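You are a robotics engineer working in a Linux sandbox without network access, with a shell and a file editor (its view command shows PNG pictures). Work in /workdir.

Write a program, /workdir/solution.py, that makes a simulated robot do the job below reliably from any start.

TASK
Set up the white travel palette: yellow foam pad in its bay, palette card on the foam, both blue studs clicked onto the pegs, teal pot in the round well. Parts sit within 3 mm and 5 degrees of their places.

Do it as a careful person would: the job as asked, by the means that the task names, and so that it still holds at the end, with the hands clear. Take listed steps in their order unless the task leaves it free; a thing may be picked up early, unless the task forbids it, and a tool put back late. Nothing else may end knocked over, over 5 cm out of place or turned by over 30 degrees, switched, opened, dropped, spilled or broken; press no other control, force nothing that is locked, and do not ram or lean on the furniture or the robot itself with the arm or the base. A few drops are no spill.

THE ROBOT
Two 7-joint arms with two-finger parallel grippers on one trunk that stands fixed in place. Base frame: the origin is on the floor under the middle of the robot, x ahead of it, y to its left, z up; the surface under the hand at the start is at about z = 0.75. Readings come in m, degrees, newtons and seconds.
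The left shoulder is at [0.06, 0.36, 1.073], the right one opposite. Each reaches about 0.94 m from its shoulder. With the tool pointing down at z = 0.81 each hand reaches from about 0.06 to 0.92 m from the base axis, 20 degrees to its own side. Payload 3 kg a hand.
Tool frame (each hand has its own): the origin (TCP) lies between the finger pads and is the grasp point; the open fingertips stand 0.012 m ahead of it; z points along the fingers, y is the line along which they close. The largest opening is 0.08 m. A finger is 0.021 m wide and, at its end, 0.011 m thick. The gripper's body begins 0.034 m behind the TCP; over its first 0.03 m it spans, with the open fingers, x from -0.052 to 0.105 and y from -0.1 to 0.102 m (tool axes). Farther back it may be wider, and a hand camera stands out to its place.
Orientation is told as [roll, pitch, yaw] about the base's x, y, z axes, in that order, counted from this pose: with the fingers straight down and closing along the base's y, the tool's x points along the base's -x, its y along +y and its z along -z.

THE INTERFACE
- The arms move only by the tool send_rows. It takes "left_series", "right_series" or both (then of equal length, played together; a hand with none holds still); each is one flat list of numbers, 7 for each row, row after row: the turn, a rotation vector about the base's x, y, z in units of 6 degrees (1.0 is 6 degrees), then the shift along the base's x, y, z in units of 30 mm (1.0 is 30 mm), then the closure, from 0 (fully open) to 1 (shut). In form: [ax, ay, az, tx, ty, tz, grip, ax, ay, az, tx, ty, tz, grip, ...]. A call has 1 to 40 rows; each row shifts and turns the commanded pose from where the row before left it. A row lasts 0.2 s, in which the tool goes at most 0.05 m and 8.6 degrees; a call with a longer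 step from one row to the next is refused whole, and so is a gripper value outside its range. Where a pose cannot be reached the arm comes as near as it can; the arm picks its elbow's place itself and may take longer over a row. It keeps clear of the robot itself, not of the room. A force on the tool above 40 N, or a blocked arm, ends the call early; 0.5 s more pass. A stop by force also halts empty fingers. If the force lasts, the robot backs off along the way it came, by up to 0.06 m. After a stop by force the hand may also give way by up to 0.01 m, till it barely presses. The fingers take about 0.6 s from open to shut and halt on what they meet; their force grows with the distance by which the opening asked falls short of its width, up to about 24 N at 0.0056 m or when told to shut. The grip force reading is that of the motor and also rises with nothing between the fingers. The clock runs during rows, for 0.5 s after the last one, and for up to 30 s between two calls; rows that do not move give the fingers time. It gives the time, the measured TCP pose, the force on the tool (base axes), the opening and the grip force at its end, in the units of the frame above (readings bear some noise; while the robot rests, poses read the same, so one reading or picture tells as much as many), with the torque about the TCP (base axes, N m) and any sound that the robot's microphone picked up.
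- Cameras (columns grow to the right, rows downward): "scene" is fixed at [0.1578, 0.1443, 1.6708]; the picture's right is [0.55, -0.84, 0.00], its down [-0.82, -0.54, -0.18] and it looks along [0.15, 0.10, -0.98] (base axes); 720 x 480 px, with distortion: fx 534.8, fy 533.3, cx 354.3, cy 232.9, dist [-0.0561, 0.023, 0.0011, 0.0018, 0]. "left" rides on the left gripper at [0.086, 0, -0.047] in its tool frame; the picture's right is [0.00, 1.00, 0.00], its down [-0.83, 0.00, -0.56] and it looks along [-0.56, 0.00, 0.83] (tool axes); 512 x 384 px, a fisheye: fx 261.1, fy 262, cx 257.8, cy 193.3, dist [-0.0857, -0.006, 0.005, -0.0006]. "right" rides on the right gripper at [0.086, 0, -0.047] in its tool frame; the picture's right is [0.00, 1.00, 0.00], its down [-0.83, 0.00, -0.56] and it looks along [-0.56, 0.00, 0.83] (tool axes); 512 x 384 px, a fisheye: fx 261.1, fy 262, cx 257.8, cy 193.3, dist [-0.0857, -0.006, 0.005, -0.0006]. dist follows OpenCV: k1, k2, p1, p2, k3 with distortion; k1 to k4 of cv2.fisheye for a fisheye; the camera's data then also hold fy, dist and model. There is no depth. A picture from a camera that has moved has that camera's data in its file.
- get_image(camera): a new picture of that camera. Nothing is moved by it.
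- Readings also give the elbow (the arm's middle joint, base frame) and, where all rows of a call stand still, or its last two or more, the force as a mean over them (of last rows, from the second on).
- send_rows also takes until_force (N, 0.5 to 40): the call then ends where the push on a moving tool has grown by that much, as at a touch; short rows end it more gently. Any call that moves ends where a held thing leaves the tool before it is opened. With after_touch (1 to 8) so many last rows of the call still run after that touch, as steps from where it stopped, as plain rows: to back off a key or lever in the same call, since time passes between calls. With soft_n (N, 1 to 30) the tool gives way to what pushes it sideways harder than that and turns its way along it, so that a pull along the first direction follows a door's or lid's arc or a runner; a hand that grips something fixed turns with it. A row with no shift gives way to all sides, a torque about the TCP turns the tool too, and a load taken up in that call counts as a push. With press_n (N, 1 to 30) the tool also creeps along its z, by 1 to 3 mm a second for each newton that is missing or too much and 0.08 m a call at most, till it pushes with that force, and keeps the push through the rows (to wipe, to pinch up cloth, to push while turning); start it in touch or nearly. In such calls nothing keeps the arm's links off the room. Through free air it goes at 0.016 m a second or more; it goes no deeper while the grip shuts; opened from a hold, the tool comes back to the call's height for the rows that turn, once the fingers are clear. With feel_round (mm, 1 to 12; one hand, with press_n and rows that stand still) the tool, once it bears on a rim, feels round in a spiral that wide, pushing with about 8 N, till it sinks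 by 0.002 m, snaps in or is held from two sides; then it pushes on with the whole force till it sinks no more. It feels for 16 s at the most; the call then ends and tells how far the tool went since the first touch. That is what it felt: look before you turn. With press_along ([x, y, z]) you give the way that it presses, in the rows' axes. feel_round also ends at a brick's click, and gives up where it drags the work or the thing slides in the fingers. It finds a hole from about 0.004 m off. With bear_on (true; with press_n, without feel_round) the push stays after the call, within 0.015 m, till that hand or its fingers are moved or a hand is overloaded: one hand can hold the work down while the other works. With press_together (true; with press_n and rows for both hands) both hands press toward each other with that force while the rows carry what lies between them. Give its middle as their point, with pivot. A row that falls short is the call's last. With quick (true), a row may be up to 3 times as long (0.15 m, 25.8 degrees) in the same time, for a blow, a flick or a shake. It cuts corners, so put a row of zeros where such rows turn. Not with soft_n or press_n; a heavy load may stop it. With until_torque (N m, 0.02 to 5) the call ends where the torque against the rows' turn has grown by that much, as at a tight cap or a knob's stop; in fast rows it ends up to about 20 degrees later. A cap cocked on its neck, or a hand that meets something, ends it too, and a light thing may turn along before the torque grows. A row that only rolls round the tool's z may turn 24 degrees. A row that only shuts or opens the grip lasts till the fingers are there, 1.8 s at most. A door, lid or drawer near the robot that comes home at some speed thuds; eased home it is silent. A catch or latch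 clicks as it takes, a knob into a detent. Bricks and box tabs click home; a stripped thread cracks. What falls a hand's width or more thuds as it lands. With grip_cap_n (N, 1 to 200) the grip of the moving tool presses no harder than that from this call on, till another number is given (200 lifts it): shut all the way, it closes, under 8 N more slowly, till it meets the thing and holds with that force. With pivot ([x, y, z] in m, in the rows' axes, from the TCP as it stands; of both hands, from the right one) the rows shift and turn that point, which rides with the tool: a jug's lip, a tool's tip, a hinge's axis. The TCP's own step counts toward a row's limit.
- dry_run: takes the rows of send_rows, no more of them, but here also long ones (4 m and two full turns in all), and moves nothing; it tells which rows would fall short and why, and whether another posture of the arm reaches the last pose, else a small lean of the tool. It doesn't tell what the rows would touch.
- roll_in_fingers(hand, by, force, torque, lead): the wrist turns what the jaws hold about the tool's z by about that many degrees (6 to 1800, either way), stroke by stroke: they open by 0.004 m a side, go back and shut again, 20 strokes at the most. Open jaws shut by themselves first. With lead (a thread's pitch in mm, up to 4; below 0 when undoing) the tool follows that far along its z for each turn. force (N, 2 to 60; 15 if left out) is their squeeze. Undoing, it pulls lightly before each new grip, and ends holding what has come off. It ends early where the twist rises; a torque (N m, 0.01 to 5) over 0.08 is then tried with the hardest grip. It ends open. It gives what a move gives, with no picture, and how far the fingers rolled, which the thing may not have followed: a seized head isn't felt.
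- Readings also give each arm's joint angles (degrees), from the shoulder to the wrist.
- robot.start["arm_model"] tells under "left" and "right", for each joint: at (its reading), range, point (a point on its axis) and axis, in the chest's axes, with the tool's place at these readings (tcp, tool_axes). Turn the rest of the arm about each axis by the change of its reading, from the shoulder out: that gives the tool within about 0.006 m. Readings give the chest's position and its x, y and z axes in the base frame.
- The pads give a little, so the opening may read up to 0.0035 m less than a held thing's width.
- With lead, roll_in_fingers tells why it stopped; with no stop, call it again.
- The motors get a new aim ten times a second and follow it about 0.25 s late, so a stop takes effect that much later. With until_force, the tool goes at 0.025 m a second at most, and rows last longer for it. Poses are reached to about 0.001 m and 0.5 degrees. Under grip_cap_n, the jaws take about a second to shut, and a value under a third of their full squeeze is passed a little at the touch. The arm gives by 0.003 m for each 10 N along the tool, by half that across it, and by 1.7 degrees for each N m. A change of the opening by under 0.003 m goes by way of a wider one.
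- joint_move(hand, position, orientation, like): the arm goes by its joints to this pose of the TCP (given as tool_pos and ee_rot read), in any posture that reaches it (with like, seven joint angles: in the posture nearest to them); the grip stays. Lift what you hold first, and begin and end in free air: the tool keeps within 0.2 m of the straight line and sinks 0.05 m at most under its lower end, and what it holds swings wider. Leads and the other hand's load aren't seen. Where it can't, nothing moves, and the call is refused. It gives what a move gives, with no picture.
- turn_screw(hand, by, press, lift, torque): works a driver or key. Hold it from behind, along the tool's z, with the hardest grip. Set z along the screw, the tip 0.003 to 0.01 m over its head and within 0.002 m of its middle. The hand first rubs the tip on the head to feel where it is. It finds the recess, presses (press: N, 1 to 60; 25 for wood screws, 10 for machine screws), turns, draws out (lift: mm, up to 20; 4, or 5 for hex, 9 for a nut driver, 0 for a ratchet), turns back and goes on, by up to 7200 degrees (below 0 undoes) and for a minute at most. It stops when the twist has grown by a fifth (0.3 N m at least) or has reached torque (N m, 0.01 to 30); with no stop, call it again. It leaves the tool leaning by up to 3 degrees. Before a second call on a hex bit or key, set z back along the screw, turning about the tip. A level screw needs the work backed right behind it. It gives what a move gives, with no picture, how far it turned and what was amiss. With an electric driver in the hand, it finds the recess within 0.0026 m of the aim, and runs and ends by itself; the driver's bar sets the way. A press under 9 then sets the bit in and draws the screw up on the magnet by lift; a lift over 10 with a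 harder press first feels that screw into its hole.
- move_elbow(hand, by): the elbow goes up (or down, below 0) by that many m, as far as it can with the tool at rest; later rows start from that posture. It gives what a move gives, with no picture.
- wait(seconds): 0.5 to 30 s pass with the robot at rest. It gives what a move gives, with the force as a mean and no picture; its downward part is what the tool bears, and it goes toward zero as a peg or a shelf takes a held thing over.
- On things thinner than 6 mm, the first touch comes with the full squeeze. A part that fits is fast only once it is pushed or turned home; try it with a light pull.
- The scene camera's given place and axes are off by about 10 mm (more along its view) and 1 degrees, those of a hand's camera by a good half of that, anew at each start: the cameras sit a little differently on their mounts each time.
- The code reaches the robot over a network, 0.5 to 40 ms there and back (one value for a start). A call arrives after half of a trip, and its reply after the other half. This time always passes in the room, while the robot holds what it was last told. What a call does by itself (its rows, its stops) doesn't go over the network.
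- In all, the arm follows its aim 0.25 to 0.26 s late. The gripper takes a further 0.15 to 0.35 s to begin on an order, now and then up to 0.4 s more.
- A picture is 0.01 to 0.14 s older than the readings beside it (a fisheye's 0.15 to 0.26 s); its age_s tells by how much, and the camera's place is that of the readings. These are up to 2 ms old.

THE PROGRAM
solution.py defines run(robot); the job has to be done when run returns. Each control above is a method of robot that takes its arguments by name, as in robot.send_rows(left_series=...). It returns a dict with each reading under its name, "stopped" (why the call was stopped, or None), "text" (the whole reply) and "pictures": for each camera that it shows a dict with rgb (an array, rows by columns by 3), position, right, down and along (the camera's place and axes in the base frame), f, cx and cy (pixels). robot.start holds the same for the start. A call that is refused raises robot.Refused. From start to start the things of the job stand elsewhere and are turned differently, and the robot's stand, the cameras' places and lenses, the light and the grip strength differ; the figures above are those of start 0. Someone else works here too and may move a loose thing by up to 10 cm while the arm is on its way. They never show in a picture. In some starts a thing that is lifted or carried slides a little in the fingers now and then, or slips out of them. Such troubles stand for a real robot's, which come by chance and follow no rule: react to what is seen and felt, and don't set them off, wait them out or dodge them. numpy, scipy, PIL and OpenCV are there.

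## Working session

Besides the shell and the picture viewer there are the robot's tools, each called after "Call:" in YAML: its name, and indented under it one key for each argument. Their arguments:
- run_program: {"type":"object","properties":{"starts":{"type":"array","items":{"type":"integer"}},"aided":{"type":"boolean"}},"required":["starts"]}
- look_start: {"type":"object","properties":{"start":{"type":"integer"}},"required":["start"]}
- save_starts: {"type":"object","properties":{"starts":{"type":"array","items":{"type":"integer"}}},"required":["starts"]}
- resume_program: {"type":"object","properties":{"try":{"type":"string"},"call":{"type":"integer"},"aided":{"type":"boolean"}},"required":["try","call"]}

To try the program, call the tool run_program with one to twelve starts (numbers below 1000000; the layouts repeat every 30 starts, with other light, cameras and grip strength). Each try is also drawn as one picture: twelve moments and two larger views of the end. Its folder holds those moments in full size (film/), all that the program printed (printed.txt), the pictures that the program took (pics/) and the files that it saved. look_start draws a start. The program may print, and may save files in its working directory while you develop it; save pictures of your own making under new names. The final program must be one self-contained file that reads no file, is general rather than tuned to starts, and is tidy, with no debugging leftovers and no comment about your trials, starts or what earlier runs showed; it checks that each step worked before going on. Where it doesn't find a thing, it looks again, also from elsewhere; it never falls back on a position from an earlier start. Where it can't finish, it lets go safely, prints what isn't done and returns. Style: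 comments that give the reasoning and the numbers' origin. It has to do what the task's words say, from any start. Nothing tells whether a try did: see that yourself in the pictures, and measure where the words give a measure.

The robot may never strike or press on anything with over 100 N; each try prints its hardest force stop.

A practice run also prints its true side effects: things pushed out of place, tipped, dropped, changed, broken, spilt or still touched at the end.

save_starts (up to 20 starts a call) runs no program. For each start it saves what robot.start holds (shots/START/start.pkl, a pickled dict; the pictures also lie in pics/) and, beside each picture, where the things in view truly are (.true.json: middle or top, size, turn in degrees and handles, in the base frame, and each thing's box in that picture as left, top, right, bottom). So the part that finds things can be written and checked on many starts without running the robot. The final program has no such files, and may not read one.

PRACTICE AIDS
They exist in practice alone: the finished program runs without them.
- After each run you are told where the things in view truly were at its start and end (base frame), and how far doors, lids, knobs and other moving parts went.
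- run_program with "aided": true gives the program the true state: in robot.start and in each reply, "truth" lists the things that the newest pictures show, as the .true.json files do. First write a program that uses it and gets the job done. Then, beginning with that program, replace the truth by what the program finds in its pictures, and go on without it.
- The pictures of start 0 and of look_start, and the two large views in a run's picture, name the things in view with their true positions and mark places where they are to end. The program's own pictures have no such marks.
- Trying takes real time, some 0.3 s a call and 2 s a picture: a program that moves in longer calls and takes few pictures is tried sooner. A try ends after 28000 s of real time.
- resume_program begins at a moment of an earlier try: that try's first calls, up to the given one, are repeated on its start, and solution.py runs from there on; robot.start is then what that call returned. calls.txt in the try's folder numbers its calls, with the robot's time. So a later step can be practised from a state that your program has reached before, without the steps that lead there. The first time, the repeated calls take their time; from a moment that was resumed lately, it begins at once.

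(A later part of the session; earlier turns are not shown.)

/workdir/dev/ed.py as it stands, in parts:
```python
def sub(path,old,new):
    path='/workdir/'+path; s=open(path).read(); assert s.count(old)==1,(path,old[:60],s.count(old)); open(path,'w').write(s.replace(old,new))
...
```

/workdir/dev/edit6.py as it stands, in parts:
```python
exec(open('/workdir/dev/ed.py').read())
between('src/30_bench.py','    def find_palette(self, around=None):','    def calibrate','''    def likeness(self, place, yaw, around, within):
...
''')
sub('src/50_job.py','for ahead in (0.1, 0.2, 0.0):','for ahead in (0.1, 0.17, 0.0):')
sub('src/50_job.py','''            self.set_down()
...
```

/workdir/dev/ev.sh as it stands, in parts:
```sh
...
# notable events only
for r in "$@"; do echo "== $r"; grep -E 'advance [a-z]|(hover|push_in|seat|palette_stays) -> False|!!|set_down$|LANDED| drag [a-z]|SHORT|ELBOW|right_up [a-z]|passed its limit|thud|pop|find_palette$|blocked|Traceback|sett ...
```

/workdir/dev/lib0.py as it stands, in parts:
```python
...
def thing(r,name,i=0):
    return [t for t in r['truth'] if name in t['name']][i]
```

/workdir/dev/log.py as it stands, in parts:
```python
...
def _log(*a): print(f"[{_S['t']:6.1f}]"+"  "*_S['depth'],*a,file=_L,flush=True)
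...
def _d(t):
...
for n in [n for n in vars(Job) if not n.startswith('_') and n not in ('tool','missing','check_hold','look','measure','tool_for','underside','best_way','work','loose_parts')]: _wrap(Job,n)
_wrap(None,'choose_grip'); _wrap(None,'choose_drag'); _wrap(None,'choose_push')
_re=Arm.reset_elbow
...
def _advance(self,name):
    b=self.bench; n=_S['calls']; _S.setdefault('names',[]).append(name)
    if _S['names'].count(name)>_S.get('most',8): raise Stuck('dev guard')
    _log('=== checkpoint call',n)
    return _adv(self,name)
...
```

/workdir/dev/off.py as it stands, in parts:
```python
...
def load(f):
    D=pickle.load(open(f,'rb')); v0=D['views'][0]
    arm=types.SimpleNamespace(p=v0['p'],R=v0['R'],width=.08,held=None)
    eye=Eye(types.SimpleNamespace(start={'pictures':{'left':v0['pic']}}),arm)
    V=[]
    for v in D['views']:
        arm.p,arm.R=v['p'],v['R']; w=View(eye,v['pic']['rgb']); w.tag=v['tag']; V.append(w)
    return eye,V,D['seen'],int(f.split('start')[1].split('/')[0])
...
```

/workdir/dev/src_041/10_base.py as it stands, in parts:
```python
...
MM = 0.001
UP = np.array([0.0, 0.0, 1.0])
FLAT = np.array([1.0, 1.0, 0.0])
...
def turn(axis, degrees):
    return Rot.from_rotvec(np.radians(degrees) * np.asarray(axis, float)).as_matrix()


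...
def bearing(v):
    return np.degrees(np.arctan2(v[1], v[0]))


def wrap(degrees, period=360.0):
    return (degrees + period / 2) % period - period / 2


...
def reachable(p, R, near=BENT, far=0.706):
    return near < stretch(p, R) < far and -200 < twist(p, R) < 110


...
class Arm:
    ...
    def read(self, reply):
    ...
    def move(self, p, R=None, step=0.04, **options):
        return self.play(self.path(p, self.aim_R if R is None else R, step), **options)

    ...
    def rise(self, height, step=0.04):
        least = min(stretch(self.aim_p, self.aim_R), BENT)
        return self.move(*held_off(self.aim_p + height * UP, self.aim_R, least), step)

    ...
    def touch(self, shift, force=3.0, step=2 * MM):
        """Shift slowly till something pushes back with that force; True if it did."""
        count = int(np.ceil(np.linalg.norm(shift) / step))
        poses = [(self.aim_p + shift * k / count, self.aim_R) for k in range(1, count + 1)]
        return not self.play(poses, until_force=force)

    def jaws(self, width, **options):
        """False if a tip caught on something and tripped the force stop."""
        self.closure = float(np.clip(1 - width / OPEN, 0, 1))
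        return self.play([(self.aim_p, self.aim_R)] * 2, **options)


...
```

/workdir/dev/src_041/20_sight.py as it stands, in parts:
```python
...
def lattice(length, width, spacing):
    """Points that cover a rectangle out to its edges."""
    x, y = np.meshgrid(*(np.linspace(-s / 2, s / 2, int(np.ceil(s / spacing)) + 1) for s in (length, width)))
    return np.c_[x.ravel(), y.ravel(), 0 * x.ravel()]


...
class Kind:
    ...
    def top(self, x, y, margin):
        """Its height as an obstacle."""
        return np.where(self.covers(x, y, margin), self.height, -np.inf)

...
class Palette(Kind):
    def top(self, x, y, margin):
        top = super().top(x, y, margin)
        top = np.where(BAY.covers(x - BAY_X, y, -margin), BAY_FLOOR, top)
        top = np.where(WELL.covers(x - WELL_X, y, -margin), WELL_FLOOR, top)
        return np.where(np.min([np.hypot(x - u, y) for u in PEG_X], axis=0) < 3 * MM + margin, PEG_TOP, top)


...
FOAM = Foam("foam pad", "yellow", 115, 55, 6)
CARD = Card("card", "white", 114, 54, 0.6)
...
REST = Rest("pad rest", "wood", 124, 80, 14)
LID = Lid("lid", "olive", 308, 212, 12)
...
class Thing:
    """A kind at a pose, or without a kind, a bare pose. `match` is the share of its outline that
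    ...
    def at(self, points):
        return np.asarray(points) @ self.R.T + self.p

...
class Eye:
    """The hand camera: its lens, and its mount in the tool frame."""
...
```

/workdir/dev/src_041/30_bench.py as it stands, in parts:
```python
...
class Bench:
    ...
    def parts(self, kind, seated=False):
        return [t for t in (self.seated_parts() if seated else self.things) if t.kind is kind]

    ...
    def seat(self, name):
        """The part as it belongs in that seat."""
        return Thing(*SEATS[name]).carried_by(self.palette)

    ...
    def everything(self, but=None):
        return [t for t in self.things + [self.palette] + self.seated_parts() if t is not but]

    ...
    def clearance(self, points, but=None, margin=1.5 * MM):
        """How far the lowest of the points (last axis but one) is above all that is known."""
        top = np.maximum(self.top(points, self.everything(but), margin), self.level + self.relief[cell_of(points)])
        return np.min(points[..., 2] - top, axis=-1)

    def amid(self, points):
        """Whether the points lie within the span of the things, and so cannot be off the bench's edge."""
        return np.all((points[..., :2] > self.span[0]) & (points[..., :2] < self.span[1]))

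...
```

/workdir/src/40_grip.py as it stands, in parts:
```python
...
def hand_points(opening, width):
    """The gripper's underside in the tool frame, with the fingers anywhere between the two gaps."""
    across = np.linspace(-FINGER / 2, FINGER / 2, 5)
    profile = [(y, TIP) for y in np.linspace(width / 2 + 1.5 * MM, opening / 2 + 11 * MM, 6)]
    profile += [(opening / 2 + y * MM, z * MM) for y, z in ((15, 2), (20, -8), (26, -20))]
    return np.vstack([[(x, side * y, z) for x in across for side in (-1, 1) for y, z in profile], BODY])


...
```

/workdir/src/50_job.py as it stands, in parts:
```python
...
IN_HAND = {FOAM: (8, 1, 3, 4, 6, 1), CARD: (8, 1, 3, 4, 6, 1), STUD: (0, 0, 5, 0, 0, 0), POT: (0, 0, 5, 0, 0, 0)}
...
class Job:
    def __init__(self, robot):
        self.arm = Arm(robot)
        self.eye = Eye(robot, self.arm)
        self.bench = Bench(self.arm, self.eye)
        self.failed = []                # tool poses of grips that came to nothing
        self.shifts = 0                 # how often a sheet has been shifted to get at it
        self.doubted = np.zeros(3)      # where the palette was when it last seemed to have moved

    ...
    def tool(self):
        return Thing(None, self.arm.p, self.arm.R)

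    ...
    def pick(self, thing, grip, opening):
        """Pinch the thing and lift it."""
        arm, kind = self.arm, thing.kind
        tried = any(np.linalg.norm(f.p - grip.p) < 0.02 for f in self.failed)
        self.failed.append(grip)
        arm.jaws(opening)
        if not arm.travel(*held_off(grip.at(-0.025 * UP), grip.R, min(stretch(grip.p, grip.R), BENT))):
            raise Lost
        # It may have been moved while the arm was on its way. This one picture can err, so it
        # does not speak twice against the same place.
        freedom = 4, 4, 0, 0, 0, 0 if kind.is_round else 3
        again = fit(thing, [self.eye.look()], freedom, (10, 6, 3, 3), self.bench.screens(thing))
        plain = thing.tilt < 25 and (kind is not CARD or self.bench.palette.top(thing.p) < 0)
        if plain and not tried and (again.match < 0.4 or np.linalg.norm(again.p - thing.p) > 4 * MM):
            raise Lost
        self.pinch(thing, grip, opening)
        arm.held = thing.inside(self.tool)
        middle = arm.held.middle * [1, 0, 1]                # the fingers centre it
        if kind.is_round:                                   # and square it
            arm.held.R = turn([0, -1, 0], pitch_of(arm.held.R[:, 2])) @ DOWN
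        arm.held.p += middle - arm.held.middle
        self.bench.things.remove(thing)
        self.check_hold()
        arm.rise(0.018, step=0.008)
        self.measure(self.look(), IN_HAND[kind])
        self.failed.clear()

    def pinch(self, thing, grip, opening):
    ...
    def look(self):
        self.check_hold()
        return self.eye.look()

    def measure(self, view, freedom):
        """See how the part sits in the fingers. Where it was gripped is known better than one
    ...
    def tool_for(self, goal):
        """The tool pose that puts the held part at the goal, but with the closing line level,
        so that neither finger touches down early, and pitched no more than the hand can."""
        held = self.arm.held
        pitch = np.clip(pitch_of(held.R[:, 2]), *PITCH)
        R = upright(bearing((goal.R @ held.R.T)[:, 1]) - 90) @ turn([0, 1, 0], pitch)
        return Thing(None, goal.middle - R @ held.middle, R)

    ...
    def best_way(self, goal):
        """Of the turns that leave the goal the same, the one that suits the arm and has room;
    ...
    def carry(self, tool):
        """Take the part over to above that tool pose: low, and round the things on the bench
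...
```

```bash
cd /workdir && cat dev/d3.py; cat dev/d5.py; cat dev/d4.py; cat dev/build.sh
```

```text
# experiment: lay the card leaning on the palette's side, and try two ways to free it
_rng=np.random.default_rng(); _left=[4]; _way=['down']
def _true(job,name='palette card'):
    c=[a for a in _S['truth'] if a['name']==name]; p=[a for a in _S['truth'] if a['name']=='travel palette']
    if not c: return 'not in view'
    a=c[0]
    return f"{(job.bench.palette.local(np.array(a['centre']))*1000).round(1)} tilt {a['tilt']} yaw {wrap(a['yaw']-bearing(job.bench.palette.R[:,0]),180):.0f} palette moved {((np.array(p[0]['centre'])-job.bench.palette.p)[:2]*1000).round(1) if p else '?'}"
_hover=Job.hover
def _lean(self,seat):
    if seat.kind is CARD and _left[0]:
        _left[0]-=1; _S['names']=[]; _way[0]=('down','up')[_left[0]%2]
        for _ in range(60):
            d=np.array([_rng.uniform(-60,60),_rng.choice([-1,1])*(37+_rng.uniform(2,20)),0]); a=_rng.normal(0,8)
            where=seat.moved([0,0,0,0,0,np.radians(a)]); where.p=self.bench.palette.at(d*MM+UP*.0165)
            others=[t for t in self.bench.things]
            if self.bench.top(where.at(lattice(.12,.07,.005)),others).max()<self.bench.level+.001 and reachable(self.tool_for(where).p,self.tool_for(where).R): break
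        tool=self.tool_for(where); self.carry(tool); self.arm.touch(tool.p+.002*UP-self.arm.p)
        self.arm.jaws(.07); self.arm.held=None; self.arm.rise(.05); self.eye.look()
        _log('#### LAID',d.round(0),round(a),_true(self)); raise Lost
    return _hover(self,seat)
Job.hover=_lean
def reaching(p,R):
    leans=[leaning(p,R,lean) for lean in (0,10,20,30)]
    return next((R for R in leans if stretch(p-0.05*R[:,2],R)<0.68),leans[-1])
def choose_push(bench,thing,sign):
    frame=Thing(None,thing.p,turn(UP,bearing(sign*thing.R[:,2])))
    R=reaching(thing.p,bench.easiest(frame)); hand=(hand_points(.02,.02)-TIP*UP)@R.T
    back=FINGER/2+4*MM-frame.local(thing.at(lattice(thing.kind.length,thing.kind.width,.05)))[:,0].min()
    if sign>0: stroke=(back-FINGER/2+2*MM)*frame.R[:,0]
    else: stroke=(4*MM+max(14.5*MM/np.tan(np.radians(thing.tilt))-19*MM,8*MM))*frame.R[:,0]; stroke*=min(1,.04/np.linalg.norm(stroke))
    def start(aside):
        p=frame.at([-back,aside,0]); way=np.vstack([p+s*stroke+hand for s in np.linspace(0,1,9)])
        return p-bench.clearance(way,thing)*UP
    p=min(map(start,(0,.015,-.015,.03,-.03)),key=lambda p:round(p[2],3))
    return Thing(None,p-TIP*R[:,2],R),stroke
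_drag=Job.drag
def _push(self,thing):
    arm=self.arm; sign=1 if _way[0]=='down' else -1
    if thing.tilt>8:
        start,stroke=choose_push(self.bench,thing,sign)
        edge=thing.at(lattice(thing.kind.length,thing.kind.width,.05))[:,2].max()-(start.p[2]-TIP)
        _log('#### PUSH',_way[0],_d(start),_d(stroke),'edge over tips',round(edge*1000,1),_d(thing))
        arm.jaws(.02)
        if arm.travel(start.at(-.025*UP),start.R):
            if sign>0:
                arm.touch(start.p+.7*MM*UP-arm.p); arm.settle(start.p+.7*MM*UP,start.R,.5*MM); hit=arm.touch(stroke,4)
            else:
                arm.touch(start.p-3*MM*UP-arm.p,step=1.5*MM); hit=arm.touch(stroke,8)
            z=arm.p[2]-start.p[2]; arm.move(arm.aim_p-stroke*.2+.002*UP); arm.rise(.05); self.eye.look()
            _log('#### AFTER',_way[0],'hit',hit,'z',round(z*1000,1),_true(self))
    else:
        _drag(self,thing); arm.rise(.05); self.eye.look(); _log('#### AFTER drag',_true(self))
Job.drag=_push
_pick=Job.pick
def _pk2(self,thing,*a):
    try: _pick(self,thing,*a)
    except Lost: _log('#### pick FAILED',_d(thing)); raise
    _log('#### picked',_d(thing))
Job.pick=_pk2
_miss=Job.missing
Job.missing=lambda s:[n for n in _miss(s) if 'stud' not in n and 'pot' not in n]
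_work=Job.work
def _w(self):
    self.bench.calibrate()
    for _ in range(22):
        try: self.advance(self.missing()[0])
        except Lost:
            self.let_go(); self.search()
        if not self.missing(): return
Job.work=_w

# experiment: no room on the bench for a sheet; only the sheets are done
_fs=Bench.free_spots
Bench.free_spots=lambda s,kind:_fs(s,kind) if kind.is_round else iter(())
_miss=Job.missing
Job.missing=lambda s:[n for n in _miss(s) if 'stud' not in n and 'pot' not in n]

# experiment: let sheets go on the last stretch of the carry, as a slip would
_rng=np.random.default_rng(); _left={FOAM:1,CARD:4}
def _true(job,name):
    c=[a for a in _S['truth'] if a['name']==name]; p=[a for a in _S['truth'] if a['name']=='travel palette']
    if not c: return 'not in view'
    a=c[0]
    return f"{(job.bench.palette.local(np.array(a['centre']))*1000).round()} tilt {a['tilt']} yaw {wrap(a['yaw']-bearing(job.bench.palette.R[:,0]),180):.0f} pal {((np.array(p[0]['centre'])-job.bench.palette.p)[:2]*1000).round() if p else '?'}"
_hover=Job.hover
def _drop(self,seat):
    k=seat.kind
    if _left.get(k):
        _left[k]-=1; _S['names']=[]
        for _ in range(60):
            r=_rng.uniform(15,75); d=r*MM*along(_rng.uniform(-85,85)); a=_rng.normal(0,r*.35)
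            where=seat.moved([0,0,0,0,0,np.radians(a)]); where.p=(seat.p+d)*FLAT+(self.bench.level+.036)*UP
            tool=self.tool_for(where)
            if reachable(tool.p,tool.R): break
        self.carry(tool); self.arm.touch(tool.p-self.arm.p)
        self.arm.jaws(.075); self.arm.held=None; self.arm.rise(.05); self.eye.look()
        _log('#### DROP',k.name,_true(self,_NM[k.name])); raise Lost
    return _hover(self,seat)
Job.hover=_drop
_shift=Job.shift
def _sh(self,thing):
    _shift(self,thing); self.arm.move(self.arm.aim_p+.05*UP); self.eye.look()
    _log('#### SHIFT','push' if thing.tilt>8 and choose_push(self.bench,thing) else 'drag',_true(self,_NM[thing.kind.name]))
Job.shift=_sh
_pick=Job.pick
def _pk2(self,thing,*a):
    try: _pick(self,thing,*a)
    except Lost: _log('#### pick FAILED',_d(thing)); raise
    _log('#### picked',_d(thing))
Job.pick=_pk2
_miss=Job.missing
Job.missing=lambda s:[n for n in _miss(s) if 'stud' not in n and 'pot' not in n]
#!/bin/bash
cd /workdir; cat src/*.py "$@" > solution.py; python3 -m py_compile solution.py
```

```bash
cd /workdir && cat > dev/d6.py <<'EOF'

# experiment: lay the card along the edge of the lid, the rest or the palette; only the sheets are done
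_rng=np.random.default_rng(); _left=[3]; _last={}; _base={}; _force=[False]
_look0=Eye.look
def _look1(s):
    v=_look0(s)
    for a in _S['truth']:
        if a['name'] in ('palette lid','pad rest','travel palette','teal water pot','work mat'): _last[a['name']]=(np.array(a['centre']),a['yaw'],a['tilt'])
    for k,v_ in _last.items(): _base.setdefault(k,v_)
    return v
Eye.look=_look1
def _moved(): return ' '.join(f"{k.split()[-1]} {np.linalg.norm(v[0]-_base[k][0])*1000:.0f}/{wrap(v[1]-_base[k][1]):.0f}" for k,v in _last.items() if np.linalg.norm(v[0]-_base[k][0])>.002)
def _true():
    c=[a for a in _S['truth'] if a['name']=='palette card']
    return c and f"{(np.array(c[0]['centre'])*1000).round()} tilt {c[0]['tilt']} yaw {c[0]['yaw']}"
_hover=Job.hover
def _lean(self,seat):
    b=self.bench
    if seat.kind is CARD and _left[0]:
        _left[0]-=1; _S['names']=[]; self.shifts=0; _force[0]=_left[0]==1
        for _ in range(3000):
            t=[b.palette,*b.parts(REST),*b.parts(LID),*b.parts(LID),*b.parts(LID)]; t=t[_rng.integers(len(t))]
            pts,nrm=t.kind.outline; i=_rng.integers(len(pts)); n=t.R@nrm[i]
            where=Thing(CARD,(t.at(pts[i])+n*(27-_rng.uniform(2,14))*MM)*FLAT+(b.level+.0165)*UP,turn(UP,bearing(n)+90+_rng.normal(0,5)))
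            where=b and self.best_way(where)[0]; tool=self.tool_for(where)
            face=where.at(lattice(.116,.056,.005)); others=[o for o in b.everything() if o is not t and o.kind is not FOAM]
            if b.top(face,others).max()<b.level+.001 and b.amid(face) and reachable(tool.p,tool.R) and b.clearance(tool.at(hand_points(.07,.054)))>0: break
        else: return _hover(self,seat)
        self.carry(tool); self.arm.touch(tool.p+.002*UP-self.arm.p)
        self.arm.jaws(.07); self.arm.held=None; self.arm.rise(.05); self.eye.look(); _base.clear()
        _log('#### LAID on',t.kind.name,_true(),'FORCED' if _force[0] else ''); raise Lost
    return _hover(self,seat)
Job.hover=_lean
_cd=choose_drag
def choose_drag(b,t):
    r=_cd(b,t); _S['how']='drag'; return (*r[:2],r[2] and not _force[0])
_cs=choose_spread
def choose_spread(b,t):
    r=_cs(b,t); _log('choose_spread',_d(r))
    if r: _S['how']='spread'
    return r
_shift=Job.shift
def _sh(self,thing):
    _S['how']='push'; _shift(self,thing); self.arm.move(self.arm.aim_p+.05*UP); self.eye.look()
    _log('####',_S['how'],_true())
Job.shift=_sh
_pick=Job.pick
def _pk2(self,thing,*a):
    try: _pick(self,thing,*a)
    except Lost:
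        if thing.kind is CARD: _log('#### miss',f'r{np.degrees(np.arcsin(thing.R[2,1])):.0f}')
        raise
    if thing.kind is CARD: _log('#### picked; moved:',_moved())
Job.pick=_pk2
_miss=Job.missing
Job.missing=lambda s:[n for n in _miss(s) if 'stud' not in n and 'pot' not in n]
EOF
dev/build.sh dev/log.py dev/d6.py && N=400 timeout 550 python3 dev/smoke.py 031_start324 2>&1 | tail -5
```

```text
Not done: foam pad in its bay, card on the foam. Reason: Stuck('dev guard')
pictures 96 robot s 492.99999999998056 real s 26
```

Call:
run_program:
  starts: [496,526,556,457,452,467,470,474]
  aided: true

```text
start 496: the program ran to its end; ended at 1773 s after 658 calls; force stops 0; side effects: none; picture: runs/043_start496/film.png
truly, at the start (base frame, m): travel palette middle [0.642, 0.147, 0.761], turned -90.0 degrees; yellow foam pad middle [0.718, 0.336, 0.767], turned -14.0 degrees; palette card middle [0.833, 0.366, 0.758], turned -93.0 degrees; teal water pot middle [0.776, 0.231, 0.765], turned -139.0 degrees; blue press stud middle [0.623, 0.38, 0.757], turned -136.0 degrees; blue press stud middle [0.732, 0.059, 0.757], turned -120.0 degrees; round battlement middle [0.49, 0.578, 0.749], turned 0.0 degrees; blue capped turret middle [0.414, 0.64, 0.761], turned 0.0 degrees; model barrel middle [0.878, -0.062, 0.77], turned -90.0 degrees; short castle wall middle [0.492, 0.678, 0.761], turned 94.0 degrees; pad rest middle [0.723, 0.367, 0.757], turned -92.0 degrees; gate pier middle [0.418, 0.71, 0.767], turned 7.0 degrees; model altar middle [0.915, 0.04, 0.766], turned -118.0 degrees; castle base middle [0.24, 0.645, 0.752], turned 0.0 degrees; model crate middle [0.9, -0.135, 0.767], turned -78.0 degrees
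truly, at the end (base frame, m): travel palette middle [0.642, 0.147, 0.761], turned -90.0 degrees; yellow foam pad middle [0.64, 0.169, 0.761], turned -90.0 degrees; palette card middle [0.641, 0.17, 0.764], turned 90.0 degrees; teal water pot middle [0.776, 0.231, 0.765], turned -139.0 degrees; blue press stud middle [0.623, 0.38, 0.757], turned -136.0 degrees; blue press stud middle [0.732, 0.059, 0.757], turned -120.0 degrees; pad rest middle [0.72, 0.378, 0.757], turned -93.0 degrees; model altar middle [0.915, 0.04, 0.766], turned -118.0 degrees; model barrel middle [0.878, -0.062, 0.77], turned -90.0 degrees; model tower middle [1.005, 0.055, 0.788], turned -90.0 degrees; work mat middle [0.945, -0.04, 0.751], turned -90.0 degrees; model wall middle [0.975, -0.038, 0.77], turned -66.0 degrees; palette lid middle [0.976, 0.303, 0.756], turned -86.0 degrees; model crate middle [0.9, -0.135, 0.767], turned -78.0 degrees
truly, parts that move: third desk drawer unit drawer slides from 0 (shut) to 315 (open) mm: 0 at the start, 0 to 0 on the way, 0 at the end
pictures 228 robot s 1773.3 real s 2215

start 526: the program ran to its end; ended at 1332 s after 522 calls; force stops 0; side effects: none; picture: runs/043_start526/film.png
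truly, at the start (base frame, m): travel palette middle [0.642, 0.147, 0.761], turned -90.0 degrees; yellow foam pad middle [0.718, 0.336, 0.767], turned -14.0 degrees; palette card middle [0.833, 0.365, 0.758], turned -93.0 degrees; teal water pot middle [0.776, 0.23, 0.765], turned -139.0 degrees; blue press stud middle [0.623, 0.38, 0.757], turned -136.0 degrees; blue press stud middle [0.732, 0.059, 0.757], turned -120.0 degrees; round battlement middle [0.49, 0.578, 0.749], turned 0.0 degrees; blue capped turret middle [0.414, 0.64, 0.761], turned 0.0 degrees; pad rest middle [0.723, 0.367, 0.757], turned -92.0 degrees; short castle wall middle [0.492, 0.678, 0.761], turned 94.0 degrees; gate pier middle [0.418, 0.71, 0.767], turned 7.0 degrees; castle base middle [0.24, 0.645, 0.752], turned 0.0 degrees
truly, at the end (base frame, m): travel palette middle [0.642, 0.147, 0.761], turned -90.0 degrees; yellow foam pad middle [0.641, 0.169, 0.761], turned -90.0 degrees; palette card middle [0.642, 0.169, 0.764], turned 90.0 degrees; teal water pot middle [0.776, 0.23, 0.765], turned -139.0 degrees; blue press stud middle [0.623, 0.38, 0.757], turned -136.0 degrees; blue press stud middle [0.732, 0.059, 0.757], turned -120.0 degrees; pad rest middle [0.722, 0.367, 0.757], turned -92.0 degrees; model altar middle [0.915, 0.04, 0.766], turned -118.0 degrees; model barrel middle [0.878, -0.062, 0.77], turned -90.0 degrees; model tower middle [1.005, 0.055, 0.788], turned -90.0 degrees; work mat middle [0.945, -0.04, 0.751], turned -90.0 degrees; model wall middle [0.975, -0.038, 0.77], turned -66.0 degrees; palette lid middle [0.976, 0.302, 0.756], turned -87.0 degrees; model crate middle [0.9, -0.135, 0.767], turned -78.0 degrees
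truly, parts that move: top desk drawer unit drawer slides from 0 (shut) to 315 (open) mm: 0 at the start, 0 to 0 on the way, 0 at the end; second desk drawer unit drawer slides from 0 (shut) to 315 (open) mm: 0 at the start, 0 to 0 on the way, 0 at the end; third desk drawer unit drawer slides from 0 (shut) to 315 (open) mm: 0 at the start, 0 to 0 on the way, 0 at the end
pictures 179 robot s 1331.9 real s 1750

start 556: the program ran to its end; ended at 1806 s after 687 calls; force stops 0; side effects: none; picture: runs/043_start556/film.png
truly, at the start (base frame, m): travel palette middle [0.642, 0.147, 0.761], turned -90.0 degrees; yellow foam pad middle [0.718, 0.336, 0.767], turned -14.0 degrees; palette card middle [0.833, 0.366, 0.758], turned -93.0 degrees; teal water pot middle [0.776, 0.231, 0.765], turned -139.0 degrees; blue press stud middle [0.623, 0.38, 0.757], turned -136.0 degrees; blue press stud middle [0.732, 0.059, 0.757], turned -120.0 degrees; round battlement middle [0.49, 0.578, 0.749], turned 0.0 degrees; blue capped turret middle [0.414, 0.64, 0.761], turned 0.0 degrees; short castle wall middle [0.492, 0.678, 0.761], turned 94.0 degrees; pad rest middle [0.723, 0.367, 0.757], turned -92.0 degrees; model barrel middle [0.878, -0.062, 0.77], turned -90.0 degrees; gate pier middle [0.418, 0.71, 0.767], turned 7.0 degrees; castle base middle [0.24, 0.645, 0.752], turned 0.0 degrees; model crate middle [0.9, -0.135, 0.767], turned -78.0 degrees; model altar middle [0.915, 0.04, 0.766], turned -118.0 degrees; work mat middle [0.945, -0.04, 0.751], turned -90.0 degrees
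truly, at the end (base frame, m): travel palette middle [0.642, 0.147, 0.761], turned -90.0 degrees; yellow foam pad middle [0.643, 0.169, 0.761], turned -90.0 degrees; palette card middle [0.642, 0.169, 0.764], turned -91.0 degrees; teal water pot middle [0.715, 0.238, 0.765], turned -143.0 degrees; blue press stud middle [0.623, 0.38, 0.757], turned -136.0 degrees; blue press stud middle [0.732, 0.059, 0.757], turned -120.0 degrees; pad rest middle [0.719, 0.385, 0.757], turned -84.0 degrees; model altar middle [0.915, 0.04, 0.766], turned -118.0 degrees; model barrel middle [0.878, -0.062, 0.77], turned -90.0 degrees; model tower middle [1.005, 0.055, 0.788], turned -90.0 degrees; work mat middle [0.945, -0.04, 0.751], turned -90.0 degrees; model wall middle [0.975, -0.038, 0.77], turned -66.0 degrees; model crate middle [0.9, -0.135, 0.767], turned -78.0 degrees; palette lid middle [0.978, 0.304, 0.756], turned -86.0 degrees
truly, parts that move: top desk drawer unit drawer slides from 0 (shut) to 315 (open) mm: 0 at the start, 0 to 0 on the way, 0 at the end; second desk drawer unit drawer slides from 0 (shut) to 315 (open) mm: 0 at the start, 0 to 0 on the way, 0 at the end; third desk drawer unit drawer slides from 0 (shut) to 315 (open) mm: 0 at the start, 0 to 0 on the way, 0 at the end
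pictures 230 robot s 1806.1 real s 2236

start 457: the program ran to its end; ended at 921 s after 382 calls; force stops 0; side effects: none; picture: runs/043_start457/film.png
truly, at the start (base frame, m): travel palette middle [0.697, 0.094, 0.761], turned -98.0 degrees; yellow foam pad middle [0.767, 0.313, 0.767], turned -176.0 degrees; palette card middle [0.799, 0.393, 0.758], turned -69.0 degrees; teal water pot middle [0.785, 0.119, 0.765], turned 112.0 degrees; blue press stud middle [0.691, 0.24, 0.757], turned 98.0 degrees; blue press stud middle [0.831, 0.013, 0.757], turned -137.0 degrees; model barrel middle [0.928, -0.062, 0.77], turned -90.0 degrees; model crate middle [0.95, -0.135, 0.767], turned -78.0 degrees; model altar middle [0.965, 0.04, 0.766], turned -118.0 degrees; round battlement middle [0.54, 0.578, 0.749], turned 0.0 degrees; pad rest middle [0.715, 0.347, 0.757], turned -89.0 degrees; work mat middle [0.995, -0.04, 0.751], turned -90.0 degrees
truly, at the end (base frame, m): travel palette middle [0.697, 0.094, 0.761], turned -98.0 degrees; yellow foam pad middle [0.7, 0.116, 0.761], turned 81.0 degrees; palette card middle [0.7, 0.116, 0.764], turned -98.0 degrees; teal water pot middle [0.785, 0.119, 0.765], turned 112.0 degrees; blue press stud middle [0.691, 0.24, 0.757], turned 98.0 degrees; blue press stud middle [0.831, 0.013, 0.757], turned -137.0 degrees; pad rest middle [0.715, 0.347, 0.757], turned -89.0 degrees; model barrel middle [0.928, -0.062, 0.77], turned -90.0 degrees; model altar middle [0.965, 0.04, 0.766], turned -118.0 degrees; work mat middle [0.995, -0.04, 0.751], turned -90.0 degrees; model crate middle [0.95, -0.135, 0.767], turned -78.0 degrees; model tower middle [1.055, 0.055, 0.788], turned -90.0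 degrees; model wall middle [1.025, -0.038, 0.77], turned -66.0 degrees
truly, parts that move: top desk drawer unit drawer slides from 0 (shut) to 315 (open) mm: 0 at the start, 0 to 0 on the way, 0 at the end; second desk drawer unit drawer slides from 0 (shut) to 315 (open) mm: 0 at the start, 0 to 0 on the way, 0 at the end; third desk drawer unit drawer slides from 0 (shut) to 315 (open) mm: 0 at the start, 0 to 0 on the way, 0 at the end
pictures 133 robot s 920.9 real s 1169

start 452: the program ran to its end; ended at 871 s after 345 calls; force stops 1, the hardest at 40 N; side effects: none; picture: runs/043_start452/film.png
truly, at the start (base frame, m): travel palette middle [0.598, 0.113, 0.761], turned -108.0 degrees; yellow foam pad middle [0.686, 0.392, 0.767], turned -45.0 degrees; palette card middle [0.74, 0.293, 0.75], turned 88.0 degrees; teal water pot middle [0.652, -0.04, 0.765], turned -63.0 degrees; blue press stud middle [0.637, 0.425, 0.757], turned 3.0 degrees; blue press stud middle [0.706, 0.015, 0.757], turned -67.0 degrees; pad rest middle [0.65, 0.342, 0.757], turned -90.0 degrees; round battlement middle [0.44, 0.578, 0.749], turned 0.0 degrees; blue capped turret middle [0.364, 0.64, 0.761], turned 0.0 degrees; short castle wall middle [0.442, 0.678, 0.761], turned 94.0 degrees; gate pier middle [0.368, 0.71, 0.767], turned 7.0 degrees; model barrel middle [0.828, -0.062, 0.77], turned -90.0 degrees
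truly, at the end (base frame, m): travel palette middle [0.586, 0.115, 0.761], turned -100.0 degrees; yellow foam pad middle [0.59, 0.136, 0.761], turned -101.0 degrees; palette card middle [0.59, 0.136, 0.764], turned 80.0 degrees; teal water pot middle [0.652, -0.04, 0.765], turned -63.0 degrees; blue press stud middle [0.637, 0.425, 0.757], turned 3.0 degrees; blue press stud middle [0.706, 0.015, 0.757], turned -67.0 degrees; pad rest middle [0.65, 0.342, 0.757], turned -90.0 degrees; model altar middle [0.865, 0.04, 0.766], turned -118.0 degrees; model barrel middle [0.828, -0.062, 0.77], turned -90.0 degrees; work mat middle [0.895, -0.04, 0.751], turned -90.0 degrees; model tower middle [0.955, 0.055, 0.788], turned -90.0 degrees; model crate middle [0.85, -0.135, 0.767], turned -78.0 degrees; model wall middle [0.925, -0.038, 0.77], turned -66.0 degrees; palette lid middle [0.9, 0.315, 0.756], turned -89.0 degrees
truly, parts that move: top desk drawer unit drawer slides from 0 (shut) to 315 (open) mm: 0 at the start, 0 to 0 on the way, 0 at the end; second desk drawer unit drawer slides from 0 (shut) to 315 (open) mm: 0 at the start, 0 to 0 on the way, 0 at the end; third desk drawer unit drawer slides from 0 (shut) to 315 (open) mm: 0 at the start, 0 to 0 on the way, 0 at the end
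pictures 118 robot s 870.6 real s 1174

start 467: the program ran to its end; ended at 600 s after 266 calls; force stops 0; side effects: none; picture: runs/043_start467/film.png
truly, at the start (base frame, m): travel palette middle [0.372, 0.079, 0.761], turned -83.0 degrees; yellow foam pad middle [0.407, 0.289, 0.761], turned 152.0 degrees; palette card middle [0.567, 0.263, 0.762], turned -37.0 degrees; teal water pot middle [0.476, 0.11, 0.765], turned 134.0 degrees; blue press stud middle [0.289, 0.133, 0.757], turned 60.0 degrees; blue press stud middle [0.416, -0.06, 0.757], turned 61.0 degrees; model barrel middle [0.578, -0.062, 0.77], turned -90.0 degrees; model wall middle [0.675, -0.038, 0.77], turned -66.0 degrees; model tower middle [0.705, 0.055, 0.788], turned -90.0 degrees; model altar middle [0.615, 0.04, 0.766], turned -118.0 degrees; work mat middle [0.645, -0.04, 0.751], turned -90.0 degrees; model crate middle [0.6, -0.135, 0.767], turned -78.0 degrees; model pillar middle [0.71, -0.125, 0.779], turned -65.0 degrees; pad rest middle [0.406, 0.365, 0.757], turned -100.0 degrees; bottle cap middle [0.595, -0.315, 0.808], turned -82.0 degrees; light flesh paint bottle middle [0.595, -0.315, 0.784], turned -82.0 degrees
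truly, at the end (base frame, m): travel palette middle [0.372, 0.079, 0.761], turned -83.0 degrees; yellow foam pad middle [0.369, 0.101, 0.761], turned 97.0 degrees; palette card middle [0.369, 0.101, 0.764], turned -83.0 degrees; teal water pot middle [0.476, 0.11, 0.765], turned 134.0 degrees; blue press stud middle [0.289, 0.133, 0.757], turned 60.0 degrees; blue press stud middle [0.416, -0.06, 0.757], turned 61.0 degrees; model altar middle [0.615, 0.04, 0.766], turned -118.0 degrees; model barrel middle [0.578, -0.062, 0.77], turned -90.0 degrees; bottle cap middle [0.595, -0.315, 0.808], turned -82.0 degrees; pad rest middle [0.406, 0.365, 0.757], turned -100.0 degrees; light flesh paint bottle middle [0.595, -0.315, 0.784], turned -82.0 degrees; work mat middle [0.645, -0.04, 0.751], turned -90.0 degrees; model crate middle [0.6, -0.135, 0.767], turned -78.0 degrees; model tower middle [0.705, 0.055, 0.788], turned -90.0 degrees; model wall middle [0.675, -0.038, 0.77], turned -66.0 degrees; palette lid middle [0.665, 0.281, 0.756], turned -93.0 degrees
truly, parts that move: second desk drawer unit drawer slides from 0 (shut) to 315 (open) mm: 0 at the start, 0 to 0 on the way, 0 at the end
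pictures 86 robot s 599.7 real s 697

start 470: the program ran to its end; ended at 1104 s after 422 calls; force stops 1, the hardest at 40 N; side effects: none; picture: runs/043_start470/film.png
truly, at the start (base frame, m): travel palette middle [0.59, 0.219, 0.761], turned -81.0 degrees; yellow foam pad middle [0.72, 0.288, 0.753], turned 2.0 degrees; palette card middle [0.61, 0.455, 0.764], turned 107.0 degrees; teal water pot middle [0.58, 0.033, 0.765], turned -133.0 degrees; blue press stud middle [0.706, 0.141, 0.757], turned -91.0 degrees; blue press stud middle [0.744, 0.363, 0.757], turned -66.0 degrees; pad rest middle [0.636, 0.414, 0.757], turned -98.0 degrees; round battlement middle [0.44, 0.628, 0.749], turned 0.0 degrees; blue capped turret middle [0.364, 0.69, 0.761], turned 0.0 degrees; short castle wall middle [0.442, 0.728, 0.761], turned 94.0 degrees; gate pier middle [0.368, 0.76, 0.767], turned 7.0 degrees
truly, at the end (base frame, m): travel palette middle [0.59, 0.219, 0.761], turned -81.0 degrees; yellow foam pad middle [0.587, 0.24, 0.761], turned -81.0 degrees; palette card middle [0.586, 0.239, 0.764], turned 99.0 degrees; teal water pot middle [0.58, 0.033, 0.765], turned -133.0 degrees; blue press stud middle [0.706, 0.141, 0.757], turned -91.0 degrees; blue press stud middle [0.744, 0.363, 0.757], turned -66.0 degrees; pad rest middle [0.636, 0.414, 0.757], turned -98.0 degrees; model altar middle [0.865, 0.089, 0.766], turned -118.0 degrees; model barrel middle [0.828, -0.013, 0.77], turned -90.0 degrees; palette lid middle [0.9, 0.365, 0.756], turned -89.0 degrees; model tower middle [0.955, 0.105, 0.788], turned -90.0 degrees; work mat middle [0.895, 0.01, 0.751], turned -90.0 degrees; model wall middle [0.925, 0.012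, 0.77], turned -66.0 degrees; model crate middle [0.85, -0.086, 0.767], turned -78.0 degrees
truly, parts that move: top desk drawer unit drawer slides from 0 (shut) to 315 (open) mm: 0 at the start, 0 to 0 on the way, 0 at the end; second desk drawer unit drawer slides from 0 (shut) to 315 (open) mm: 0 at the start, 0 to 0 on the way, 0 at the end
pictures 151 robot s 1103.7 real s 1412

start 474: the program ran to its end; ended at 1037 s after 395 calls; force stops 0; side effects: none; picture: runs/043_start474/film.png
truly, at the start (base frame, m): travel palette middle [0.641, 0.19, 0.761], turned 91.0 degrees; yellow foam pad middle [0.841, 0.311, 0.762], turned -70.0 degrees; palette card middle [0.854, 0.332, 0.761], turned -70.0 degrees; teal water pot middle [0.734, 0.234, 0.765], turned 4.0 degrees; blue press stud middle [0.8, 0.13, 0.757], turned -123.0 degrees; blue press stud middle [0.796, 0.198, 0.757], turned 23.0 degrees; pad rest middle [0.7, 0.392, 0.757], turned -90.0 degrees; model barrel middle [0.878, -0.012, 0.77], turned -90.0 degrees; model crate middle [0.9, -0.085, 0.767], turned -78.0 degrees; bottle cap middle [0.895, -0.265, 0.808], turned -82.0 degrees; round battlement middle [0.49, 0.628, 0.749], turned 0.0 degrees; light flesh paint bottle middle [0.895, -0.265, 0.784], turned -82.0 degrees; model altar middle [0.915, 0.09, 0.766], turned -118.0 degrees; work mat middle [0.945, 0.01, 0.751], turned -90.0 degrees
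truly, at the end (base frame, m): travel palette middle [0.641, 0.19, 0.761], turned 91.0 degrees; yellow foam pad middle [0.641, 0.167, 0.761], turned -89.0 degrees; palette card middle [0.641, 0.168, 0.764], turned 91.0 degrees; teal water pot middle [0.735, 0.235, 0.765], turned 5.0 degrees; blue press stud middle [0.8, 0.13, 0.757], turned -123.0 degrees; blue press stud middle [0.796, 0.198, 0.757], turned 23.0 degrees; pad rest middle [0.7, 0.392, 0.757], turned -90.0 degrees; model altar middle [0.915, 0.09, 0.766], turned -118.0 degrees; model barrel middle [0.878, -0.012, 0.77], turned -90.0 degrees; palette lid middle [0.965, 0.367, 0.756], turned -90.0 degrees; model tower middle [1.005, 0.105, 0.788], turned -90.0 degrees; work mat middle [0.945, 0.01, 0.751], turned -90.0 degrees; model wall middle [0.975, 0.012, 0.77], turned -66.0 degrees; model crate middle [0.9, -0.085, 0.767], turned -78.0 degrees
truly, parts that move: top desk drawer unit drawer slides from 0 (shut) to 315 (open) mm: 0 at the start, 0 to 0 on the way, 0 at the end; second desk drawer unit drawer slides from 0 (shut) to 315 (open) mm: 0 at the start, 0 to 0 on the way, 0 at the end
pictures 140 robot s 1037.2 real s 1511
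```

```bash
cd /workdir; for r in runs/043_*; do echo "== $r"; grep -E '####|passed its limit|LEANT|SHORT' $r/log.txt | sed -E 's/^\[ *([0-9]+)\.[0-9]\] +/\1 /; s/#### //; s/\. / /g; s/\.\]/]/; s/ +/ /g; s/\* stopped.*passed its limit a/40N/' | cut -c1-90 | tr '\n' '|'; echo; done
```

```text
== runs/043_start452
198 picked; moved: |206 LAID on pad rest [736 378 758] tilt 16 yaw 83.0 |316 miss r15|409 picked; moved: |418 LAID on palette [672 141 758] tilt 16 yaw 71.0 FORCED|518 drag [675 140 750] tilt 0 yaw 72.0|628 spread [675 140 750] tilt 0 yaw 72.0|744 picked; moved: palette 12/8|835 40N [678.8 150 762 ] [0.9, 0.1, 0.2] w 54.1|843 picked; moved: palette 12/8|
== runs/043_start457
198 miss r15|296 picked; moved: |305 LAID on pad rest [743 294 760] tilt 16 yaw 11.0 |388 picked; moved: |449 picked; moved: |457 LAID on pad rest [800 323 758] tilt 16 yaw -84.0 FORCED|534 miss r16|621 drag [817 394 750] tilt 0 yaw -85.0|702 picked; moved: |709 LAID on pad rest [798 369 758] tilt 16 yaw -89.0 |805 miss r16|890 picked; moved: |
== runs/043_start467
202 picked; moved: |290 picked; moved: |300 LAID on palette [422 175 758] tilt 16 yaw -82.0 FORCED|394 miss r16|487 picked; moved: |570 picked; moved: |
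== runs/043_start470
74 * stopped in row 36 (left hand): the force on the tool passed its limit [669.8 215.1 76|265 miss r0|348 picked; moved: |436 picked; moved: |446 LAID on palette [620 105 760] tilt 19 yaw 7.0 FORCED|551 miss r19|666 push [622 92 750] tilt 0 yaw 9.0|753 picked; moved: |766 LAID on lid [837 187 757] tilt 14 yaw 180.0 |867 drag [835 183 750] tilt 0 yaw -179.0|977 drag [795 172 750] tilt 0 yaw -177.0|1073 picked; moved: |
== runs/043_start474
188 picked; moved: |198 LAID on palette [694 166 759] tilt 20 yaw -89.0 |300 push [706 163 750] tilt 0 yaw -89.0|405 drag [730 151 750] tilt 0 yaw -88.0|480 picked; moved: |490 LAID on pad rest [734 330 758] tilt 16 yaw -2.0 FORCED|590 miss r-16|685 picked; moved: |695 LAID on lid [832 267 756] tilt 13 yaw 89.0 |801 drag [822 267 750] tilt 0 yaw 90.0|919 drag [792 296 750] tilt 0 yaw 90.0|1005 picked; moved: |
== runs/043_start496
210 miss r-14|308 push [814 362 750] tilt 0 yaw -89.0|424 spread [814 362 750] tilt 0 yaw -89.0|510 picked; moved: rest 4/2 lid 14/-1|520 LAID on palette [662 273 758] tilt 16 yaw 2.0 |615 miss r-16|730 spread [662 281 750] tilt 0 yaw 4.0|871 picked; moved: rest 8/-4|881 LAID on palette [693 228 760] tilt 19 yaw -90.0 FORCED|990 miss r19|1096 drag [702 228 758] tilt 16 yaw -90.0|1202 miss r16|1297 picked; moved: |1306 LAID on pad rest [751 427 759] tilt 19 yaw 178.0 |1422 miss r19|1541 push [753 445 750] tilt 0 yaw 177.0|1654 picked; moved: rest 4/1|1740 picked; moved: rest 4/1|
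== runs/043_start526
201 miss r-14|305 push [815 363 750] tilt 0 yaw -87.0|419 spread [815 363 750] tilt 0 yaw -87.0|499 picked; moved: lid 14/-2|509 LAID on palette [668 273 758] tilt 16 yaw 0.0 |610 miss r-16|701 picked; moved: |711 LAID on pad rest [808 366 758] tilt 17 yaw 83.0 FORCED|812 miss r17|917 picked; moved: |924 LAID on pad rest [798 368 760] tilt 20 yaw 88.0 |1022 miss r19|1115 push [808 367 758] tilt 16 yaw 88.0|1206 miss r15|1301 picked; moved: |
== runs/043_start556
203 miss r-14|307 push [820 366 757] tilt 11 yaw -92.0|437 miss r-12|545 push [815 366 750] tilt 0 yaw -87.0|659 spread [815 366 750] tilt 0 yaw -87.0|752 picked; moved: pot 61/-4 lid 16/-1|762 LAID on pad rest [700 306 759] tilt 14 yaw -12.0 |855 picked; moved: |912 picked; moved: |921 LAID on palette [703 146 759] tilt 14 yaw -83.0 FORCED|1029 picked; moved: |1040 LAID on pad rest [701 313 759] tilt 19 yaw -3.0 |1220 miss r-19|1377 push [701 296 750] tilt 0 yaw -2.0|1497 spread [701 296 750] tilt 0 yaw -2.0|1596 picked; moved: rest 18/8|1720 picked; moved: rest 18/8|1776 picked; moved: rest 18/8|
```

```bash
cd /workdir && python3 - <<'EOF'
import pickle,numpy as np
D=pickle.load(open('runs/043_start556/data.pkl','rb'))['views']; last=None
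for i,v in enumerate(D):
    c=[a for a in v['truth'] if a['name']=='teal water pot']
    if c:
        p=np.array(c[0]['centre'])
        if last is None or np.linalg.norm(p-last[1])>.002: print(i,v['tag'],p,'tool',v['p'].round(3),'| before',last and (last[0],D[last[0]]['tag'],D[last[0]]['p'].round(3)))
        last=(i,p)
EOF
grep -n -E "pictures? +(1[0-9]|2[0-9]|3[0-9]) " runs/043_start556/log.txt | head -12
```

```text
0 views [0.776 0.231 0.765] tool [0.508 0.214 1.006] | before None
12 views [0.715 0.238 0.765] tool [0.736 0.356 0.858] | before (11, 'views', array([ 0.748, -0.016,  1.02 ]))
36:[  90.4]     pictures 12 .. 14
72:[ 138.7]     pictures 18 .. 20
84:[ 173.7]     pictures 21 .. 23
103:[ 221.9]     pictures 25 .. 27
106:[ 244.2]   pictures 28 .. 33
118:[ 269.2]     pictures 34 .. 36
133:[ 322.8]     pictures 38 .. 40
```

```bash
cd /workdir && sed -n 26,37p runs/043_start556/log.txt | cut -c1-170; grep -h -B3 -A2 "passed its limit" runs/043_start470/log.txt runs/042_start434/log.txt runs/042_start433/log.txt runs/043_start452/log.txt | sed -E 's/ +/ /g' | cut -c1-170
```

```text
[  50.9]   feel [715. 140. 750.] 
[  62.6]     jaws 4.0 -> 2.8 at [ 748.2  -16.3 1019.6] [0.8 0.5 0. ]
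[  74.2]     * stopped in row 37 (left hand): the force on the tool changed by as muc  [714.5 139.7 762. ] [0.3, 0.1, -0.1] w 2.8
[  77.2]     jaws 80.0 -> 79.9 at [713.7 140.4 801.5] [ 0.3  0.9 -0.6]
[  77.2]   feel -> 0.0
[  77.2]   fit palette[641.6 146.7 750. ] y-89.8 p0.0 r0.0 m0.99 ERR[-0.4 -0.3 -3.8] 0.2
[  77.2] level 750.0 mount [ 82.82   1.36 -53.32] cast [-0.06  0.1 ]
[  77.2] === checkpoint call 30
[  77.2] advance foam pad in its bay
[  77.2]   close_up foam pad[718.2 334.6 763.9] y165.9 p-3.8 r16.6 m0.99 ERR[ 0.2 -0.6 -0.2] -0.1
[  90.4]     pictures 12 .. 14
[  90.4]   close_up -> foam pad[718.3 334.7 764.2] y165.9 p-3.8 r17.4 m0.98 ERR[ 0.3 -0.3  0. ] -0.1
[ 51.5] cutting mat[890. 15. 750.] y91.9 p0.0 r0.0 m0.55 ERR[-5. 5. 0.5] 1.9
[ 51.5] feel [670. 215. 750.] 
[ 63.0] jaws 4.0 -> 3.0 at [ 709.6 47.9 1002.5] [-0.3 -0.3 0.4]
[ 74.1] * stopped in row 36 (left hand): the force on the tool passed its limit [669.8 215.1 762.1] [1.1, -0.1, 0.5] w 3.0
[ 77.0] jaws 80.0 -> 80.0 at [669.8 214.8 801.9] [-0.8 0.5 -0.5]
[ 77.0] feel -> 0.1
--
[ 50.6] cutting mat[890. 15. 750.] y91.9 p0.0 r0.0 m0.67 ERR[-5. 5. 0.5] 1.9
[ 50.6] feel [715. 185. 750.] 
[ 60.2] jaws 4.0 -> 3.8 at [ 738.2 27.1 1001.4] [ 0.3 -0.1 -0.6]
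[ 71.4] * stopped in row 37 (left hand): the force on the tool passed its limit [713.3 184.6 762. ] [0.5, 0.7, 0.5] w 3.8
[ 74.2] jaws 80.0 -> 80.0 at [714.4 183.9 802.2] [-0.9 0.2 0.4]
[ 74.2] feel -> 0.0
--
[ 238.5] pinch card[840.8 140.5 759.5] y2.2 p0.0 r21.1 m0.99 ERR[-0.2 -0.6 0.8] 0.2 tool[828.8 139.8 765.1] yaw 2 lean 25.0 st 0.653 66.0
[ 238.5] reach_down card[840.8 140.5 759.5] y2.2 p0.0 r21.1 m0.99 ERR[-0.2 -0.6 0.8] 0.2 tool[828.8 139.8 765.1] yaw 2 lean 25.0 st 0.653 66.0
[ 243.4] settle True [826.9 139.9 768.5] [ 0. 0.1 -0.7] [0.08 0.3 0.06]
[ 244.9] * stopped in row 5 (left hand): the force on the tool passed its limit a [828.5 139.7 765.3] [-0.4, 0.7, -0.7] w 65.8
[ 250.7] jaws 0 -> 37.4 at [829.6 140.3 770.1] [0. 1.9 7.5]
[ 250.7] !! Lost in pick 
--
[ 829.3] reach_down card[675.8 142. 750. ] y71.7 p0.0 r0.0 m0.98 ERR[-0.2 -0. 0.3] -0.3 tool[678.3 149.6 762. ] yaw -108 lean 0.0 st 0.574 60.0
[ 832.8] settle True [678.7 149.3 766.7] [ 0.4 -0.3 0.2] [-0.22 -0.03 -0.04]
[ 834.5] * stopped in row 5 (left hand): the force on the tool changed by as much [678.8 150. 762. ] [1.0, 0.0, 0.9] w 59.5
[ 835.6] * stopped in row 1 (left hand): the force on the tool passed its limit a [678.8 150. 762. ] [0.9, 0.1, 0.2] w 54.1
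[ 835.6] jaws 50.0 -> 54.1 at [678.8 150. 762. ] [0.9 0.1 0.2]
[ 836.9] jaws 60.0 -> 60.0 at [678.7 150. 762. ] [-0.3 -0.9 0.1]
```

```bash
cd /workdir && cat > /tmp/e3.py <<'EOF'
exec(open('/workdir/dev/ed.py').read())
J='src/50_job.py'
sub(J,'''        self.measure(self.look(), IN_HAND[kind])
        self.failed.clear()
''','''        self.measure(self.look(), IN_HAND[kind])
        self.failed, self.shifts = [], 0
''')
sub(J,"# how often a sheet has been shifted to get at it","# how often the next part has been shifted to get at it")
EOF
python3 /tmp/e3.py && sed -i "s/_wrap(None,'choose_push')/_wrap(None,'choose_push'); _wrap(None,'choose_spread')/; s/_S.get('most',8)/_S.get('most',12)/" dev/log.py && sed -i 's/| drag \[a-z\]|/|choose_(drag|push|spread) ->|LEANT|/; s/s\/LANDED \[a-z \]\*\/@\/;/s\/choose_([a-z]+) ->.*\/\\1\/; s\/\\* stopped.*passed its limit.*\/40N\/;/' dev/ev.sh && cat dev/ev.sh | tail -1 | cut -c1-700 && dev/ev.sh 043_start496 && dev/build.sh dev/log.py && rm -rf dev/src_044 && cp -r src dev/src_044
```

```text
for r in "$@"; do echo "== $r"; grep -E 'advance [a-z]|(hover|push_in|seat|palette_stays) -> False|!!|set_down$|LANDED|choose_(drag|push|spread) ->|LEANT|SHORT|ELBOW|right_up [a-z]|passed its limit|thud|pop|find_palette$|blocked|Traceback|settle False|left the tool' /workdir/runs/$r/log.txt | sed -E 's/ +/ /g; s/\[ /[/g; s/advance (foam|card|pot).*/\1/; s/advance stud on the (.....).*/\1/; s/ -> False/-/; s/!! Lost in /!/; s/\* stopped.*left the tool.*/SLIP/; s/^\[([0-9]+)\.[0-9]\] (foam|card|pot|outer|inner)$/\1:\2/; s/^\[[0-9.]+\] //; s/choose_([a-z]+) ->.*/\1/; s/\* stopped.*passed its limit.*/40N/; s/\. / /g; s/\.\]/]/; s/ \[0\.7[0-9]*, 0\.[0-9]*\]//' | cut -c1-60 | tr '\n' ' ' | sed -E 
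== 043_start496
find_palette 78:foam 166:card !pick 250:card push !advance 345:card drag !advance 462:card !place 556:card !pick 653:card drag !advance 812:card !place 919:card !pick 1031:card drag !advance 1133:card !pick 1243:card !place 1344:card !pick ELBOW 62.3 1471:card push !advance 1579:card SLIP !carry 1696:card 
```

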